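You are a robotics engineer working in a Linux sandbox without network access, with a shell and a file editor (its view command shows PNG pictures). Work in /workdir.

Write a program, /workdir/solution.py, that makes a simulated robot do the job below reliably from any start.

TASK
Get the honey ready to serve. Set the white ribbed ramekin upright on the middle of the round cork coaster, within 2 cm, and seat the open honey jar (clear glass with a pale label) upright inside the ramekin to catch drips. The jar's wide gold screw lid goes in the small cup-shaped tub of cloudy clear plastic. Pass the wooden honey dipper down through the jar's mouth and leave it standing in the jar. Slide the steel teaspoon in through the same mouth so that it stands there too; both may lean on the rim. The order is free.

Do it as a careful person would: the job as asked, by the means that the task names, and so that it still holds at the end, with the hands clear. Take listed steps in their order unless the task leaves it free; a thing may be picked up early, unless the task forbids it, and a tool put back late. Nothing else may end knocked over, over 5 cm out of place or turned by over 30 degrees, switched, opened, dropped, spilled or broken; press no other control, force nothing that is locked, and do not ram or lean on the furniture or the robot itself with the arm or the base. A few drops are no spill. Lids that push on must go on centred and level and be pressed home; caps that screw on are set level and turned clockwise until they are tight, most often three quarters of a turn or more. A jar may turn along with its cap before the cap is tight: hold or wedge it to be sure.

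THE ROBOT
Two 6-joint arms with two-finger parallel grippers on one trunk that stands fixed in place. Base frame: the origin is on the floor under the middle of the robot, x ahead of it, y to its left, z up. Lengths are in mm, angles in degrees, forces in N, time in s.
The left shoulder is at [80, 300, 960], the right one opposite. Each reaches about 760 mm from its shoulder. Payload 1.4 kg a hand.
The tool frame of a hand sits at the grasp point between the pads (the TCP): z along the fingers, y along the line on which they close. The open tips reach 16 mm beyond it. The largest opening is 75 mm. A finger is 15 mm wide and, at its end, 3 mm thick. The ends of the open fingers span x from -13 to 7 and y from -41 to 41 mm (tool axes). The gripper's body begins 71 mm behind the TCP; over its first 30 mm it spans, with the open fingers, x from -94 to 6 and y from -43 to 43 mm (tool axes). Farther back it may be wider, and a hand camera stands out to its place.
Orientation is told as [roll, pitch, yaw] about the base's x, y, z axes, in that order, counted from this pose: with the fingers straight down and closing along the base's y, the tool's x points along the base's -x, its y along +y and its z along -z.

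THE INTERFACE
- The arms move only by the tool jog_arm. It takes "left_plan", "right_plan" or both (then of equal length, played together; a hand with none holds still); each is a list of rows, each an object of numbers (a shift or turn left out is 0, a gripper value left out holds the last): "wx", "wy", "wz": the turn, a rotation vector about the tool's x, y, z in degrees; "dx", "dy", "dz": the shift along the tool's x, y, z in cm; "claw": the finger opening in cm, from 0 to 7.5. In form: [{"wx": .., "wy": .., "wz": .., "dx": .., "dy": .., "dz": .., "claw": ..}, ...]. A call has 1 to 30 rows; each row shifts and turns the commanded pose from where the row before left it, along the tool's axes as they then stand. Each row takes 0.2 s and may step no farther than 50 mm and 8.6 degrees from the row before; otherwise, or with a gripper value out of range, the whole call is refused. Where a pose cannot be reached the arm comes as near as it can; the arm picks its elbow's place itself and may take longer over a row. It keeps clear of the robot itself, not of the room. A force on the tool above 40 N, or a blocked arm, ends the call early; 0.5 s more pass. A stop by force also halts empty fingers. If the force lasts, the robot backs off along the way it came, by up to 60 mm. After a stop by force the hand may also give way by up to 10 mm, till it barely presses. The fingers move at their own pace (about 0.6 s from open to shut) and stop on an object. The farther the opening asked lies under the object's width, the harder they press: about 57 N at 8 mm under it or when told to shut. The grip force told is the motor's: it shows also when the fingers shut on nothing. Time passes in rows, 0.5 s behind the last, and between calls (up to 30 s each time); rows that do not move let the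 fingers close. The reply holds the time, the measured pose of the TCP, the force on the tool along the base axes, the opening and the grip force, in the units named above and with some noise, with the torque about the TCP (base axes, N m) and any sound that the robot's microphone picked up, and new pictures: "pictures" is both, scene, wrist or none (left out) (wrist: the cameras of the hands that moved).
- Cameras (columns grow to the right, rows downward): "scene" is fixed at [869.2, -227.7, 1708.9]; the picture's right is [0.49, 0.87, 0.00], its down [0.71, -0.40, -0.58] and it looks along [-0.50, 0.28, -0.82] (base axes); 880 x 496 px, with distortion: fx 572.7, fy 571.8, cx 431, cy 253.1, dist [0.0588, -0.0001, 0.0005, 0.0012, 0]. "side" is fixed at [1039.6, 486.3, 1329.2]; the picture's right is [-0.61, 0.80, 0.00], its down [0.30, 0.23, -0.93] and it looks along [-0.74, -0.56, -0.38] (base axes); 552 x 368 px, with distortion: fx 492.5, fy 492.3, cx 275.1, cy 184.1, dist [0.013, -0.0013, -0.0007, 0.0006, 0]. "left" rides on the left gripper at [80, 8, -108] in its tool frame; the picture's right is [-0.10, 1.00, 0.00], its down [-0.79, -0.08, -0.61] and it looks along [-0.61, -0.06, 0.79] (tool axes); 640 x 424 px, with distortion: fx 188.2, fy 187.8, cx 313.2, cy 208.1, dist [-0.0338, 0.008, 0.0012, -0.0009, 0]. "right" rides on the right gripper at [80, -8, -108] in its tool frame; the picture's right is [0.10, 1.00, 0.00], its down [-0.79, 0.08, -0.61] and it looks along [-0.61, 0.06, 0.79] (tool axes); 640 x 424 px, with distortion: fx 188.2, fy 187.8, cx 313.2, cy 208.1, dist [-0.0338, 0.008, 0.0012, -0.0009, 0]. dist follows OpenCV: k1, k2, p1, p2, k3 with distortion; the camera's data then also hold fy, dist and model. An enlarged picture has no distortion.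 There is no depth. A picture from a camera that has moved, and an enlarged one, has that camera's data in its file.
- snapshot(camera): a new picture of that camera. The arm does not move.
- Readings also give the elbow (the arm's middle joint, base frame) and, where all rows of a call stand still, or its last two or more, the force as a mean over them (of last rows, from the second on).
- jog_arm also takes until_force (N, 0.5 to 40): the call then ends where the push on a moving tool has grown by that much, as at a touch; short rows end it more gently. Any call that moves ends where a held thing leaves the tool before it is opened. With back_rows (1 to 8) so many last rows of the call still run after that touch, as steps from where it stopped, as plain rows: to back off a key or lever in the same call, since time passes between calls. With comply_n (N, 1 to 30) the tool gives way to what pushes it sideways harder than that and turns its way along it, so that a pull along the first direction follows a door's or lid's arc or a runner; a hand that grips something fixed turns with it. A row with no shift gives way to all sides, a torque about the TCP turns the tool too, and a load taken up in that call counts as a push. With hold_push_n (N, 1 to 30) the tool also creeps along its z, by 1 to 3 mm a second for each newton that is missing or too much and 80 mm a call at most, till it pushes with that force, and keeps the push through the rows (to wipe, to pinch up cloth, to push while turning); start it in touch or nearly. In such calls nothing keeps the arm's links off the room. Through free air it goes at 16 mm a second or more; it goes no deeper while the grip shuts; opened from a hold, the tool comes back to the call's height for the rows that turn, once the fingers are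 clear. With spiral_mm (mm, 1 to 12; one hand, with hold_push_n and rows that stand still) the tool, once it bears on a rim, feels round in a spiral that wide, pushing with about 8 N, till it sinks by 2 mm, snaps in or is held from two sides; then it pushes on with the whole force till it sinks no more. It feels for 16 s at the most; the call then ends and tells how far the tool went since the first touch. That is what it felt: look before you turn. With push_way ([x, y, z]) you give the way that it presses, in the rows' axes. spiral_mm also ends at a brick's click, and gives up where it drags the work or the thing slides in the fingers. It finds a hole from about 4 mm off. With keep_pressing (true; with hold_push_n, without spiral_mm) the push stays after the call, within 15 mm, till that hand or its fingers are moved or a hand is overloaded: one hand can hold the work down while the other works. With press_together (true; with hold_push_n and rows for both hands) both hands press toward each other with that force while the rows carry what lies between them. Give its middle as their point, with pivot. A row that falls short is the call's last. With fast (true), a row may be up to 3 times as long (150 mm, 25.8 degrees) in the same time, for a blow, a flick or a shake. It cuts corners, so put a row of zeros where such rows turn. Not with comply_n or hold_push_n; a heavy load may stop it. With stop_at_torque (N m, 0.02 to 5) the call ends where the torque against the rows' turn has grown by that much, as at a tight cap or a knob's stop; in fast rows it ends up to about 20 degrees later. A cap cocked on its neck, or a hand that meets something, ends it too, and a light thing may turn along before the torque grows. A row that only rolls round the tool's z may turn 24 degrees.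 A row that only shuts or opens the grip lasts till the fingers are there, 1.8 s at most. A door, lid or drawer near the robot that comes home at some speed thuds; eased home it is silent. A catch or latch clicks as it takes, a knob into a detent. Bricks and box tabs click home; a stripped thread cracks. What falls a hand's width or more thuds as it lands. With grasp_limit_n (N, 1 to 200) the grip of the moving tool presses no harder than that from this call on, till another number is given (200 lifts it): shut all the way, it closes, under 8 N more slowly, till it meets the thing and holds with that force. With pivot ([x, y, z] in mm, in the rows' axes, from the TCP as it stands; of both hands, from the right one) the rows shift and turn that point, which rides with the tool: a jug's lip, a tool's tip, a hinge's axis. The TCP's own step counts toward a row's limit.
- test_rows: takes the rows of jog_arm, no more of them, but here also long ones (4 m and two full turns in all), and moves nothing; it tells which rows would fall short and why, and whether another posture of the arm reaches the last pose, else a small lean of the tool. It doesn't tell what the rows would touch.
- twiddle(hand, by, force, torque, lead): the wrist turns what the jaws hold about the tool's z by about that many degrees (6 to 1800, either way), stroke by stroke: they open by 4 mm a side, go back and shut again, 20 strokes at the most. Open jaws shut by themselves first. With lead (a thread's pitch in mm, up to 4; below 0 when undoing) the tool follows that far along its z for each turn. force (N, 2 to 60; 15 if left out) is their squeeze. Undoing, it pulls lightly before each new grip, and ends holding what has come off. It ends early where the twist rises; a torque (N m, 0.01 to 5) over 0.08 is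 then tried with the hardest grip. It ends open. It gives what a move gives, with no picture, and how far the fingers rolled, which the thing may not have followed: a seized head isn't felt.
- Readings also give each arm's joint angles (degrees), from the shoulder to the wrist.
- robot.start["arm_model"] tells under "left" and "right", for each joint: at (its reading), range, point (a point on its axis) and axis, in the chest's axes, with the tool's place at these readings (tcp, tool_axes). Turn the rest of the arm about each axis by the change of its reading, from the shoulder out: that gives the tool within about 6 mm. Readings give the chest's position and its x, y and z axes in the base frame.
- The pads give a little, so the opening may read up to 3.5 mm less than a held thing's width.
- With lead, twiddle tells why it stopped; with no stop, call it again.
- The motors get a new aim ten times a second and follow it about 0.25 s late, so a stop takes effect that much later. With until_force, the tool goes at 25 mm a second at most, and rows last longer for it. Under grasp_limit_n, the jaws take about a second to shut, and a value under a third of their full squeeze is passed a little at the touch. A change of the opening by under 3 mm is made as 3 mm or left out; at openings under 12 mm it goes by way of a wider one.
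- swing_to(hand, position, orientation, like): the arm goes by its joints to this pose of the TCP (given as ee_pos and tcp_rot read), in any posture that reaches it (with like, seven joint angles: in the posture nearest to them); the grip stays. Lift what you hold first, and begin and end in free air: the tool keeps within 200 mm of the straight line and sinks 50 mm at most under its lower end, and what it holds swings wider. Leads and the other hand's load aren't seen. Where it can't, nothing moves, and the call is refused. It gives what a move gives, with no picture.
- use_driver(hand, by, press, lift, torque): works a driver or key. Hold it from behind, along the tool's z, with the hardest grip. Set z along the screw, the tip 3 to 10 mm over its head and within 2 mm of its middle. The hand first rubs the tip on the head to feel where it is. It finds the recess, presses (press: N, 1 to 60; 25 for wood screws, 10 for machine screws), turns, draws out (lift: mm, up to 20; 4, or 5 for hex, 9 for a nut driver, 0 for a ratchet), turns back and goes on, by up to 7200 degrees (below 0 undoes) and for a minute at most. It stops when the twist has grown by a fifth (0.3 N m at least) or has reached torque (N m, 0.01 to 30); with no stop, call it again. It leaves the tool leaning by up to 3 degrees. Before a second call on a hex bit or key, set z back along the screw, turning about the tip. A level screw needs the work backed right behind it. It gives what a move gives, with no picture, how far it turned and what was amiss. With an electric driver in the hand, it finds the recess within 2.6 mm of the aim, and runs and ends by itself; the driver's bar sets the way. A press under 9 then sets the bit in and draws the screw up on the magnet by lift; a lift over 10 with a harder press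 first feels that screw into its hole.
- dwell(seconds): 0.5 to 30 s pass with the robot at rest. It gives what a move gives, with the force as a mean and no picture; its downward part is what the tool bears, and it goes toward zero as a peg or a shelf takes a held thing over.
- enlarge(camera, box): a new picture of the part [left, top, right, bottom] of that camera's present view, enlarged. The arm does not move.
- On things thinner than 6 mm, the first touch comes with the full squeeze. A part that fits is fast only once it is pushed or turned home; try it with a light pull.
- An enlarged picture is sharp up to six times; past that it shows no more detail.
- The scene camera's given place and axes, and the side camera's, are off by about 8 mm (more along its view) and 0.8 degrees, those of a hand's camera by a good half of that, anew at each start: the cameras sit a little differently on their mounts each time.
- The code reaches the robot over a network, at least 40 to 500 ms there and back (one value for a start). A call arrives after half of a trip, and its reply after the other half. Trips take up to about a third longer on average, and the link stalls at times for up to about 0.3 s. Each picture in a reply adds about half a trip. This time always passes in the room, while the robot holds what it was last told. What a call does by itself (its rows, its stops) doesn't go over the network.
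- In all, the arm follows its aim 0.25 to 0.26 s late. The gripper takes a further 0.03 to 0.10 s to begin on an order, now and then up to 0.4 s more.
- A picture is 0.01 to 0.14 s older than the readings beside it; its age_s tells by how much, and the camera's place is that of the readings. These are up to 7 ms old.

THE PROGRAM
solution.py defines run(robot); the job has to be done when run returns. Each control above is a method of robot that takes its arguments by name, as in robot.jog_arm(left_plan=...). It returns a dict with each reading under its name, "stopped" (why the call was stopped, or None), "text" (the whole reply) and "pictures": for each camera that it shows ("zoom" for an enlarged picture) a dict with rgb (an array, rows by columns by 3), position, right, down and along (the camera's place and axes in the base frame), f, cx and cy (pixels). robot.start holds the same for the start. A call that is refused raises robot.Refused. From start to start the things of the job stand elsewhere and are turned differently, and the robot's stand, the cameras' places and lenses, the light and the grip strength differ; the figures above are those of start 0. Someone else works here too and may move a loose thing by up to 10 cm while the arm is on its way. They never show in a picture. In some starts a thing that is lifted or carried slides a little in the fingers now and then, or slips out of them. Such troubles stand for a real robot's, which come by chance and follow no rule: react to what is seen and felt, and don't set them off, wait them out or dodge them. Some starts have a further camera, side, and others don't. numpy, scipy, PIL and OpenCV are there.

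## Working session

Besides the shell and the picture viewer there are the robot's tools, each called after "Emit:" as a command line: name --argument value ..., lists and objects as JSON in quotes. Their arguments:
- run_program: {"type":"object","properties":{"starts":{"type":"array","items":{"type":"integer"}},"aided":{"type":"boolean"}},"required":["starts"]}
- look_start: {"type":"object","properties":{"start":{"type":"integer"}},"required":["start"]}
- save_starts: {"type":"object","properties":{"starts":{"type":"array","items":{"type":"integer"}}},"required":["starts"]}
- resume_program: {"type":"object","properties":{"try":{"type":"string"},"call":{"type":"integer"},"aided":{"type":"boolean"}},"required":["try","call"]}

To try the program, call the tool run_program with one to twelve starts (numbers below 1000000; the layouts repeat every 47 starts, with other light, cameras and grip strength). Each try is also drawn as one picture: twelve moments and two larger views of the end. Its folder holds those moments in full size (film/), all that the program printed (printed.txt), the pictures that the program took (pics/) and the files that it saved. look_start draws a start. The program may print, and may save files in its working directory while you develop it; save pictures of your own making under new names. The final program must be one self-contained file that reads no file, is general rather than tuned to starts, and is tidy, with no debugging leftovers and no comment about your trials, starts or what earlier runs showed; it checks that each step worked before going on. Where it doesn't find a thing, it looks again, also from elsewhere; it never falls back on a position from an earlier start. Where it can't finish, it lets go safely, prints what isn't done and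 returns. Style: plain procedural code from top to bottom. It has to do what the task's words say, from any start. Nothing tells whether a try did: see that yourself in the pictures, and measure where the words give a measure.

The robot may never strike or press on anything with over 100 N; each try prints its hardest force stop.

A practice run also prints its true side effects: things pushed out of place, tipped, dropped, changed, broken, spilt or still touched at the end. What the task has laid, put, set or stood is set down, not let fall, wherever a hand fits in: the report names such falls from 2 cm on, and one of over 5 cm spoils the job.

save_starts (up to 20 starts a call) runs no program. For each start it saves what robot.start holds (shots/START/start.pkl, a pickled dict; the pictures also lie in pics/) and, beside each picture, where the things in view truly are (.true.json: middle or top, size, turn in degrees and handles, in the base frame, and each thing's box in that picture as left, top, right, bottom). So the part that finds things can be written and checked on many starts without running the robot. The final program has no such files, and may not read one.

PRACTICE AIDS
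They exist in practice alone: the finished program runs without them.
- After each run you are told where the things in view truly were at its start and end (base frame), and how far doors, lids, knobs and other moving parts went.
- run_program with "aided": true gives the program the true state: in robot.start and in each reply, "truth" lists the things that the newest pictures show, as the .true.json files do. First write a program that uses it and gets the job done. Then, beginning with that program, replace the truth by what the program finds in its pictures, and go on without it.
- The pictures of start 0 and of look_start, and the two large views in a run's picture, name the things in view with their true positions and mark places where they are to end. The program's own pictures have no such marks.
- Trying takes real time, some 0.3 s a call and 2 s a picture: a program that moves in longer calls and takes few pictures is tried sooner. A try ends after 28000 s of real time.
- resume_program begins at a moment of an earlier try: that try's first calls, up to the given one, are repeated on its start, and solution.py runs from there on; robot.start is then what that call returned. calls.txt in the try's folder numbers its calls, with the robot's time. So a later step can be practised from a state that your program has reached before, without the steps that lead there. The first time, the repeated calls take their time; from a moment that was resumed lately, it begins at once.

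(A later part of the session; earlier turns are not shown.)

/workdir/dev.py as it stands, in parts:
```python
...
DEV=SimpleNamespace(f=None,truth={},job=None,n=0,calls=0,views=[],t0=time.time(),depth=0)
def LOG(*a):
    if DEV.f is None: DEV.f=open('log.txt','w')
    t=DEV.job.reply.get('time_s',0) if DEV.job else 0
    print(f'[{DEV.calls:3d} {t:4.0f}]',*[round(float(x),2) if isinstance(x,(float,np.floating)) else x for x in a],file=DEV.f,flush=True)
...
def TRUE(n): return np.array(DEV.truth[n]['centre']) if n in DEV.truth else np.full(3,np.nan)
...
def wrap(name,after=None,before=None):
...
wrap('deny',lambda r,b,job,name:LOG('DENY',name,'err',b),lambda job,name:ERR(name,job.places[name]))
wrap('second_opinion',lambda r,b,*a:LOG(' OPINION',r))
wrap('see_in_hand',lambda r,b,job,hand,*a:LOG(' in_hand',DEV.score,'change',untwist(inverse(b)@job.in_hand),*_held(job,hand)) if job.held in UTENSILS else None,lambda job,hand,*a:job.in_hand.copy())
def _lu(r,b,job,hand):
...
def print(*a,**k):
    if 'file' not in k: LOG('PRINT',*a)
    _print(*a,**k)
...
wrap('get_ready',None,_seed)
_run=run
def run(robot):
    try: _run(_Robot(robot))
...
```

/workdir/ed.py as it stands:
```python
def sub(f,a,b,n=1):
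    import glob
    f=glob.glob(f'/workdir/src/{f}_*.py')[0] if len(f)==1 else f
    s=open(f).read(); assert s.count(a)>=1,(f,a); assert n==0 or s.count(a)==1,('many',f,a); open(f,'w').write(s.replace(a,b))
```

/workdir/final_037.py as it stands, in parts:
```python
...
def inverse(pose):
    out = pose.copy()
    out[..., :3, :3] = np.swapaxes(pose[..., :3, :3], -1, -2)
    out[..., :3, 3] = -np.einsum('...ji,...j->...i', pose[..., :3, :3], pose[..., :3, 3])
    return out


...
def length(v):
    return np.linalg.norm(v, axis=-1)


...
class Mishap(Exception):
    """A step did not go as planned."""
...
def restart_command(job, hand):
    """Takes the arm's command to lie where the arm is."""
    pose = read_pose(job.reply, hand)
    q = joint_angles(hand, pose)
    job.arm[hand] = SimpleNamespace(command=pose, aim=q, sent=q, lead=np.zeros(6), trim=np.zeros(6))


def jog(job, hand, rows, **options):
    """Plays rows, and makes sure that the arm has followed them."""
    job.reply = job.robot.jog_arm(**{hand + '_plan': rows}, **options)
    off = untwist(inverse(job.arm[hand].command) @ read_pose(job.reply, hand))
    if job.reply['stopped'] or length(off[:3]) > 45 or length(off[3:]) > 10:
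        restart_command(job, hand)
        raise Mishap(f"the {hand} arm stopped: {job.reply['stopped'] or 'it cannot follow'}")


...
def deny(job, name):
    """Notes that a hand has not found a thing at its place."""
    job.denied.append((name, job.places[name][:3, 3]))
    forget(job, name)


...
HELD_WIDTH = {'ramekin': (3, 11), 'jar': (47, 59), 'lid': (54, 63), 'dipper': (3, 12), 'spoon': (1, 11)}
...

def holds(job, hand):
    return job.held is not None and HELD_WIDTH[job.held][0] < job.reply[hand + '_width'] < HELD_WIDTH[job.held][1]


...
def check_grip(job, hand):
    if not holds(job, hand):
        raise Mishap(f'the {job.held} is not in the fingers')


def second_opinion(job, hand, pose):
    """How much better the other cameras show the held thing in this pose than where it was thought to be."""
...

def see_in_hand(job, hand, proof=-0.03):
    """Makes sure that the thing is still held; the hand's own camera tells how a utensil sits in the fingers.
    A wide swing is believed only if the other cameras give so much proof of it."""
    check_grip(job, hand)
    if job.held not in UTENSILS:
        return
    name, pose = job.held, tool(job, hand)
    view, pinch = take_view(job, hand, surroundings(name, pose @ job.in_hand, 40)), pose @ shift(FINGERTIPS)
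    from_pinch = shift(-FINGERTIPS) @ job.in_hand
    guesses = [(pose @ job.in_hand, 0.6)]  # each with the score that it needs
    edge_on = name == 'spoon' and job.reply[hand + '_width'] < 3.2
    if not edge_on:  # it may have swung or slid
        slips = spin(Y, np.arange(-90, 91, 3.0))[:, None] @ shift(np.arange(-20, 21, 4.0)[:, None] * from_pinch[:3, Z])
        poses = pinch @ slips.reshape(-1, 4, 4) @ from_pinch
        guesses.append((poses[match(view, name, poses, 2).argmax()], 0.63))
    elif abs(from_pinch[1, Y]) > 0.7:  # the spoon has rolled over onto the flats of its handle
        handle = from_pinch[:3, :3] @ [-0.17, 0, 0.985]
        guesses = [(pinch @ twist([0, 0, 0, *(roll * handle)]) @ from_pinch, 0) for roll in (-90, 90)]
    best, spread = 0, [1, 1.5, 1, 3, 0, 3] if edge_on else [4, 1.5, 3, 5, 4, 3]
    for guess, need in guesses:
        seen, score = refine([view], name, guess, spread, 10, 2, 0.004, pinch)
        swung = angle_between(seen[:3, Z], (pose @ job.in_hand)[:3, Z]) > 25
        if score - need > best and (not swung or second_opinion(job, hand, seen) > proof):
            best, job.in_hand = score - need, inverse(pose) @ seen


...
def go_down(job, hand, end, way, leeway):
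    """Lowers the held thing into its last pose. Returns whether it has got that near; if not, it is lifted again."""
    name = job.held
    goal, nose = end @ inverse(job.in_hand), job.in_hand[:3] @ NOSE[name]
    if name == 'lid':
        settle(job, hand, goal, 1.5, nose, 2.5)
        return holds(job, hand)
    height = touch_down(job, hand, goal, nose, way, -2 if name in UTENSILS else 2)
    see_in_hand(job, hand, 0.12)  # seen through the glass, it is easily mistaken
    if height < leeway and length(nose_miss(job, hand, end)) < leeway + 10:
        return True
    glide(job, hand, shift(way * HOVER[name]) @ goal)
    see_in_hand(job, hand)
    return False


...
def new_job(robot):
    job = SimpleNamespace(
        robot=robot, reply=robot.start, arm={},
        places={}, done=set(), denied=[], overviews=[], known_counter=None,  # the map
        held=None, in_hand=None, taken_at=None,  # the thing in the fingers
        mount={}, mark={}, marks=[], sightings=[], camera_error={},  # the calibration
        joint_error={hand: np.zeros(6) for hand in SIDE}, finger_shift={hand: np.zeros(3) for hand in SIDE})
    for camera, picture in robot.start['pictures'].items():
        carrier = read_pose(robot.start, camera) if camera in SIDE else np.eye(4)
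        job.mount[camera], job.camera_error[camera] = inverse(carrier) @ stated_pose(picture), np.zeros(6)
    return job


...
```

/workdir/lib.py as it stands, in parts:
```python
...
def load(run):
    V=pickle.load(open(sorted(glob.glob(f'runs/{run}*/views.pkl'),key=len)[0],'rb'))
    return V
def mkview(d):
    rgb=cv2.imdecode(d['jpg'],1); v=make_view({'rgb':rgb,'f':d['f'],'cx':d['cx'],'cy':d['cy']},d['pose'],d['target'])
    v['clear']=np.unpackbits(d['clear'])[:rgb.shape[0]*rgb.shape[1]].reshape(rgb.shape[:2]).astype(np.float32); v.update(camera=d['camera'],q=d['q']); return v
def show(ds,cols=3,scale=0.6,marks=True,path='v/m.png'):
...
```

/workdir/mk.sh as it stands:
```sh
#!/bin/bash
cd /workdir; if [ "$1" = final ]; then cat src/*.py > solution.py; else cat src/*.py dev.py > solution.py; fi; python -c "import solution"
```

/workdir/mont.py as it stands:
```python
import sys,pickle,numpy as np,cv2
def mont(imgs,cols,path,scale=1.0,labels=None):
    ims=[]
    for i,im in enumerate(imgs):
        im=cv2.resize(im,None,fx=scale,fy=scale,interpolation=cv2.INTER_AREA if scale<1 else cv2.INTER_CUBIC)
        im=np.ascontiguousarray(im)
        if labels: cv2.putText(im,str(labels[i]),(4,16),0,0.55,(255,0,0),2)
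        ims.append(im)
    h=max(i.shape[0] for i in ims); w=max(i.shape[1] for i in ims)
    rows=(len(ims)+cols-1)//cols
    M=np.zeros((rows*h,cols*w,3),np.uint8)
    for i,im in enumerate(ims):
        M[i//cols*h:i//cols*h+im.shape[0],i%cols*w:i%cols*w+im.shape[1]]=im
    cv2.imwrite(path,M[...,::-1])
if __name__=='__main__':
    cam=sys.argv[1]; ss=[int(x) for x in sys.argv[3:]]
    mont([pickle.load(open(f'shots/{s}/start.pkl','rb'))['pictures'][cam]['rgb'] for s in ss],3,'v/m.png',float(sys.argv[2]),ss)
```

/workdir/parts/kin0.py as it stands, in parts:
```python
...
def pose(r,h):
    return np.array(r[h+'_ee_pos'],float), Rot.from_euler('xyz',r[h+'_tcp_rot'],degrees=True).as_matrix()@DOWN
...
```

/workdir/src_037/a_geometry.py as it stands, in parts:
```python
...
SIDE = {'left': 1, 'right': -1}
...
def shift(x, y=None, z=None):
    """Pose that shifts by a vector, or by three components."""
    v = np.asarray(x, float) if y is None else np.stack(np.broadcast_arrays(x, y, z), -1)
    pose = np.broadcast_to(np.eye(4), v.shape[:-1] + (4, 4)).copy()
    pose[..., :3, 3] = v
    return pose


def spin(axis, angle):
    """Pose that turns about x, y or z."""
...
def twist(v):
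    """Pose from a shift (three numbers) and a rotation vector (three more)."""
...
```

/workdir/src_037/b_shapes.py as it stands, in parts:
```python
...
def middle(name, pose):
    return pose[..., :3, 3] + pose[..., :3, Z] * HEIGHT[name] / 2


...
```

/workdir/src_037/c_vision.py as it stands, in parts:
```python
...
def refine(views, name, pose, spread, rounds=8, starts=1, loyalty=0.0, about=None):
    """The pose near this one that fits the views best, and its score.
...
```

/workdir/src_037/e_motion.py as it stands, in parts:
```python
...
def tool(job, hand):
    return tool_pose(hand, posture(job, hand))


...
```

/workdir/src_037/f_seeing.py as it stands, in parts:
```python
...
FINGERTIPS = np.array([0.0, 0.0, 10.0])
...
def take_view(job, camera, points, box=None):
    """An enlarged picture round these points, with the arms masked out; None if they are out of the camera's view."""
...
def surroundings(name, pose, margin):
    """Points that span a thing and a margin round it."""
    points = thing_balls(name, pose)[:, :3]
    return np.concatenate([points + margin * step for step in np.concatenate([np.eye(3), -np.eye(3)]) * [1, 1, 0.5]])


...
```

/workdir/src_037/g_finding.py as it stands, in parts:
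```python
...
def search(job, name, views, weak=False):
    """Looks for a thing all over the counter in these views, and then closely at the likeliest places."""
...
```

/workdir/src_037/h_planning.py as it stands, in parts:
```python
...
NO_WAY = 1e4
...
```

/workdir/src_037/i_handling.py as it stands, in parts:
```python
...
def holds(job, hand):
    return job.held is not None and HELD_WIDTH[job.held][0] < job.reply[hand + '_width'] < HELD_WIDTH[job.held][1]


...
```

```bash
cd /workdir && python - <<'E'
from ed import sub
sub('dev.py',"""wrap('second_opinion',""","""def _cg(job,hand):
    if not holds(job,hand):
        w,f=job.reply[hand+'_width'],job.reply[hand+'_grip_force']
        P=tool(job,hand)@job.in_hand
        for c in job.mount: take_view(job,c,surroundings(job.held,P,40))
        LOG('GRIPFAIL',job.held,'w',w,'force',f,'thought at',middle(job.held,P),'true',TRUE(job.held),DEV.truth.get(job.held,{}).get('tilt'))
wrap('check_grip',None,_cg)
wrap('second_opinion',""")
E
./mk.sh; grep -h 'in_hand' runs/0[23]*/log.txt | awk '{print $NF}' | sort -n | awk '$1<4' | uniq -c | tr '\n' ';'
```

```text
     14 1.2;      3 1.6;      2 1.8;     13 1.9;     10 2.0;     10 2.1;      7 2.2;      1 2.3;
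```

Emit:
run_program --starts '[129,114,109]' --aided true

```text
start 129: the program ran to its end; ended at 522 s after 494 calls; force stops 0; side effects: teaspoon on the floor; picture: runs/039_start129/film.png
truly, at the start (base frame, mm): ramekin middle [566.0, -204.0, 923.0], turned -36.0 degrees; coaster middle [618.0, -66.0, 903.0], turned 93.0 degrees; honey jar middle [436.0, 10.0, 948.0], turned 2.0 degrees; lid middle [460.0, 110.0, 907.0], turned -90.0 degrees; clear plastic tub middle [614.0, 137.0, 936.0], turned -171.0 degrees; honey dipper middle [438.0, -146.0, 912.0], turned 91.0 degrees; honey jar top [436.0, 10.0, 904.0], turned 2.0 degrees; teaspoon middle [426.0, 289.0, 907.0], turned -109.0 degrees; parsley sprig middle [662.0, -378.0, 909.0], turned 94.0 degrees; parsley sprig middle [712.0, -335.0, 909.0], turned 86.0 degrees
truly, at the end (base frame, mm): ramekin middle [617.0, -64.0, 929.0], turned -29.0 degrees; coaster middle [618.0, -66.0, 903.0], turned 92.0 degrees; honey jar middle [620.0, -62.0, 962.0], turned -16.0 degrees; lid middle [614.0, 136.0, 911.0], turned -98.0 degrees; clear plastic tub middle [614.0, 136.0, 936.0], turned -172.0 degrees; honey dipper middle [618.0, -53.0, 985.0], turned -107.0 degrees; honey jar top [620.0, -62.0, 918.0], turned -16.0 degrees; teaspoon middle [542.0, -184.0, 7.0], turned 87.0 degrees
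Trying again: the spoon is not in the fingers.
Not done: the spoon is not seen in its place at the jar.

start 114: the program ran to its end; ended at 525 s after 507 calls; force stops 0; side effects: none; picture: runs/039_start114/film.png
truly, at the start (base frame, mm): ramekin middle [580.0, -155.0, 923.0], turned 44.0 degrees; coaster middle [614.0, -20.0, 903.0], turned -94.0 degrees; honey jar middle [496.0, -24.0, 948.0], turned 140.0 degrees; lid middle [460.0, 110.0, 907.0], turned -90.0 degrees; clear plastic tub middle [578.0, 216.0, 936.0], turned 120.0 degrees; honey dipper middle [464.0, -230.0, 912.0], turned 113.0 degrees; honey jar top [496.0, -24.0, 904.0], turned 140.0 degrees; teaspoon middle [546.0, 347.0, 907.0], turned -142.0 degrees; parsley sprig middle [662.0, -378.0, 909.0], turned 94.0 degrees; parsley sprig middle [712.0, -335.0, 909.0], turned 86.0 degrees
truly, at the end (base frame, mm): ramekin middle [615.0, -20.0, 929.0], turned 44.0 degrees; coaster middle [614.0, -20.0, 903.0], turned -94.0 degrees; honey jar middle [613.0, -21.0, 962.0], turned 135.0 degrees; lid middle [578.0, 216.0, 919.0], turned -72.0 degrees; clear plastic tub middle [578.0, 216.0, 936.0], turned 120.0 degrees; honey dipper middle [612.0, -12.0, 984.0], turned -99.0 degrees; honey jar top [613.0, -21.0, 918.0], turned 135.0 degrees; teaspoon middle [633.0, -20.0, 987.0], turned -90.0 degrees
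Trying again: the spoon is no longer where it was.

start 109: the program ran to its end; ended at 551 s after 445 calls; force stops 0; side effects: none; picture: runs/039_start109/film.png
truly, at the start (base frame, mm): ramekin middle [598.0, -151.0, 923.0], turned -27.0 degrees; coaster middle [600.0, 53.0, 903.0], turned -46.0 degrees; honey jar middle [447.0, -106.0, 948.0], turned -44.0 degrees; lid middle [460.0, 110.0, 907.0], turned -90.0 degrees; clear plastic tub middle [617.0, 199.0, 936.0], turned 104.0 degrees; honey dipper middle [441.0, -233.0, 912.0], turned 24.0 degrees; honey jar top [447.0, -106.0, 904.0], turned -44.0 degrees; teaspoon middle [523.0, 348.0, 907.0], turned 151.0 degrees; parsley sprig middle [662.0, -378.0, 909.0], turned 94.0 degrees; parsley sprig middle [712.0, -335.0, 909.0], turned 86.0 degrees
truly, at the end (base frame, mm): ramekin middle [599.0, 48.0, 929.0], turned -59.0 degrees; coaster middle [600.0, 53.0, 903.0], turned -46.0 degrees; honey jar middle [600.0, 50.0, 962.0], turned -19.0 degrees; lid middle [617.0, 199.0, 911.0], turned -76.0 degrees; clear plastic tub middle [617.0, 199.0, 936.0], turned 104.0 degrees; honey dipper middle [593.0, 58.0, 984.0], turned -88.0 degrees; honey jar top [600.0, 50.0, 918.0], turned -19.0 degrees; teaspoon middle [594.0, 45.0, 980.0], turned 1.0 degrees
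```

```bash
cd /workdir && grep -B12 -A4 GRIPFAIL runs/039_start129/log.txt | cut -c1-190; python - <<'E'
from lib import *
V=load('039_start129')
import re
c=int(re.search(r'\[ *(\d+).*GRIPFAIL',open('runs/039_start129/log.txt').read())[1])
show([d for d in V if c-8<=d['call']<=c],3,0.62,True)
E
```

```text
[311  339] PLAN spoon right cost 2.82 tilt 20.0 held [ -7.8   0.  -49.1] stop None
[312  346]  fingers 26 -> 27.5 0.1
[315  355]  settle 1 miss [ 2.7 -1.7 -0.5] trim [0. 0. 0.]
[316  355] look_at right spoon spo0.83 seen-map [-0.2  0.1  0. ] err [-0.7  4.1  0. ]
[317  357]  settle 1 miss [-0.7 -0.2  1. ] trim [0. 0. 0.]
[324  364]  touch 7 at 1.96 miss [ 0.2 -0.9 -2. ] F [4.4 0.1 5.9]
[324  364]    steps [[-0.9 -0.2 25.9] [0.9 -0.3 20.9] [0.8 -0.4 17.5] [-0.3 -1.0 14.0] [-0.1 -0.5 10.6]]
[325  365]  fingers 14 -> 13.9 0.4
[327  367]  touch 2 at 1.48 miss [ 3.7 -0.  -1.5] F [ 2.9 -2.4  9.7]
[327  367]    steps []
[328  368]  fingers 0 -> 7.7 37.3
[329  370]  settle 1 miss [1.7 1.8 2.9] trim [-0.1  0.1  0.1]
[333  370] GRIPFAIL spoon w 0.4 force 56.8 thought at [427.5  -2.7 931.1] true [424.  -5. 921.] 93
[333  370] PRINT Trying again: the spoon is not in the fingers.
[334  372]  fingers 26 -> 25.5 0.1
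[335  372] SOUND ['heard: thud, thud']
[343  381]   seat sc 1.73[-1.  2.] ri 1.30[-9.  1.] le 1.29[2. 6.] si 1.66[-1. -0.]
```

View /workdir/v/m.png

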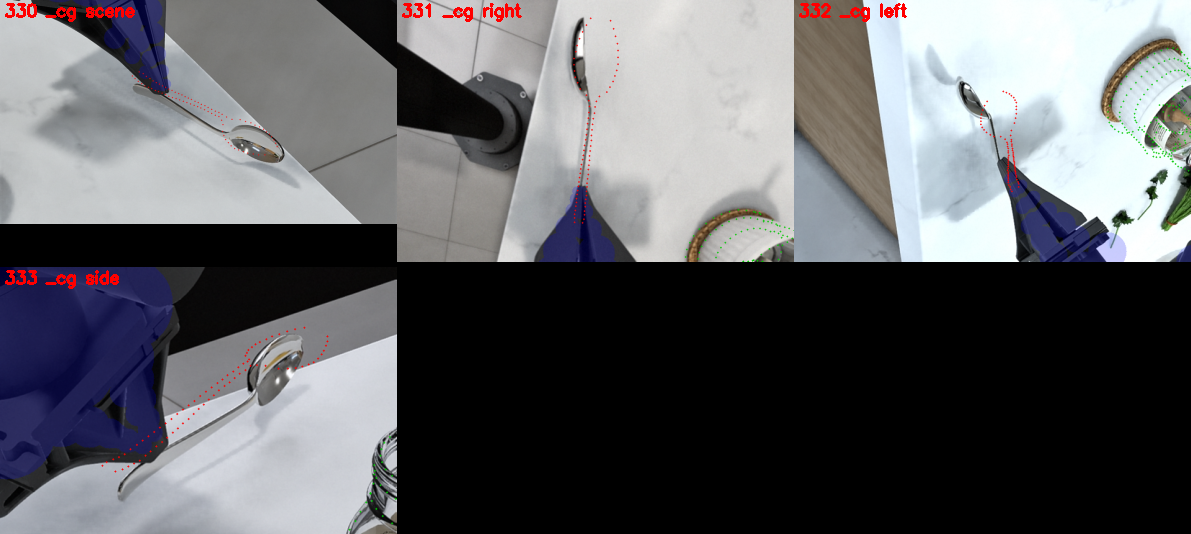

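```bash
cd /workdir; for f in runs/0[23]*/log.txt; do grep -A2 'PRINT.*held thing left' $f | grep -v 'PRINT.*held thing left\|^--\|SOUND' | head -1 | awk '{for(i=1;i<=NF;i++) if($i ~ /^[a-z_]+$/){print $i; break}}'; done | sort | uniq -c; grep -H 'is not in the fingers' runs/0[123]*/printed.txt | cut -c1-100; grep -h -A3 'PRINT.*held thing left' runs/0[23]*/log.txt | grep -B1 -A1 'settle' | cut -c1-150 | head -24; grep -h 'STOPPED' runs/*/log.txt | sed 's/.*STOPPED//; s/[0-9.]\+/N/g' | sort | uniq -c
```

```text
     19 fingers
runs/027_start18/printed.txt:Trying again: the spoon is not in the fingers.
runs/036_start109/printed.txt:Trying again: the spoon is not in the fingers.
runs/037_start114/printed.txt:Trying again: the spoon is not in the fingers.
runs/037_start116/printed.txt:Trying again: the jar is not in the fingers.
runs/038_start129/printed.txt:Trying again: the spoon is not in the fingers.
runs/039_start129/printed.txt:Trying again: the spoon is not in the fingers.
[391  470] PRINT Trying again: the left arm stopped: stopped in row 5 (left hand): the held thing left the tool; the commanded pose is now the measure
[393  473]  settle 1 miss [-1.   1.1  0.1] trim [0. 0. 0.]
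[400  480]  touch 7 at 1.2 miss [-0.1 -0.7 -1.2] F [ 1.1 -1.9  7.1]
      8  stopped in row N (left hand): the held thing left the tool; the commanded pose is now the measured one
     24  stopped in row N (right hand): the held thing left the tool; the commanded pose is now the measured one
```

```bash
cd /workdir && cat > t39.py <<'E'
from lib import *
import re
# scores of a rolled spoon in the hand's own picture: held (all runs) and the same poses on pictures of empty shut fingers
def best(d,hand,in_hand):
    v=mkview(d); pose=d['tools'][hand]; pinch=pose@shift(FINGERTIPS); fp=shift(-FINGERTIPS)@in_hand
    G=[pose@in_hand]
    if abs(fp[1,Y])>0.7:
        h=fp[:3,:3]@[-0.17,0,0.985]; G=[pinch@twist([0,0,0,*(r*h)])@fp for r in (-90,90)]
    R=[refine([v],'spoon',g,[1,1.5,1,3,0,3],10,2,0.004,pinch) for g in G]
    p,s=max(R,key=lambda r:r[1]); return [round(float(r[1]),2) for r in R],(middle('spoon',p)-d['truth']['spoon']['centre']).round()
for f in sorted(glob.glob('runs/03[0-9]*/log.txt'))+sorted(glob.glob('runs/02[5-9]*/log.txt')):
    if not re.search(r'in_hand.* w [0-2]\.\d|GRIPFAIL',open(f).read()): continue
    for d in load(f.split('/')[1]):
        if d['held']=='spoon' and d['camera'] in SIDE and d['width'][d['camera']]<3.2 and d['who'] in('see_in_hand','_cg'):
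            print(f.split('/')[1],d['call'],d['width'][d['camera']],*best(d,d['camera'],d['in_hand']))
E
python t39.py 2>&1 | tail -30
```

```text
028_start21 675 2.3 [0.54, 0.58] [12.  8. -3.]
028_start21 718 2.1 [0.54, 0.47] [-2.  4.  8.]
028_start21 761 2.1 [0.54, 0.54] [-1.  3.  8.]
028_start22 310 2.0 [0.35, 0.78] [-1.  6.  2.]
028_start25 431 1.2 [0.17, 0.17] [-15.   7.  -1.]
028_start25 433 1.2 [0.51] [54. 20. 38.]
028_start25 448 1.2 [0.46] [-19.  34. -41.]
028_start26 438 1.9 [0.42, 0.85] [-9.  9. -0.]
028_start26 449 1.9 [0.55] [ 20. -44. -44.]
028_start26 484 1.9 [0.55] [ 58.  28. -23.]
028_start26 498 1.9 [0.72] [ 54.  30. -18.]
028_start26 533 1.9 [0.7] [ 64.  32. -20.]
028_start26 614 1.9 [0.41, 0.81] [-10.   7.   6.]
028_start26 626 1.9 [0.6] [ 62.  32. -48.]
028_start26 640 1.9 [0.46] [ 47.   9. -54.]
028_start26 654 1.9 [0.59] [ 27.  15. -51.]
028_start26 663 1.9 [0.81] [ 16.   8. -48.]
028_start26 684 1.9 [0.69] [ 18.  -0. -48.]
028_start26 686 1.9 [0.71] [ 27.   2. -49.]
028_start26 736 1.9 [0.19, 0.73] [-9.  4.  1.]
028_start26 780 2.1 [0.48, 0.51] [-13.   8.   2.]
028_start26 872 2.1 [0.44, 0.49] [-12.  11.   3.]
028_start5 342 1.8 [0.24, 0.27] [-7.  5. -1.]
029_start38 371 1.2 [0.13, 0.13] [-34.  -5.   1.]
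029_start38 373 1.2 [0.17] [-23. -28.  -3.]
029_start38 379 1.2 [0.59] [-20. -30.  -4.]
029_start38 402 1.2 [0.4] [ -9. -13.  -3.]
029_start38 404 1.2 [0.37] [ -9. -17.  -4.]
029_start38 410 1.2 [0.39] [ -8. -18.  -1.]
029_start38 438 1.2 [0.24] [ -9. -23.  -5.]
```

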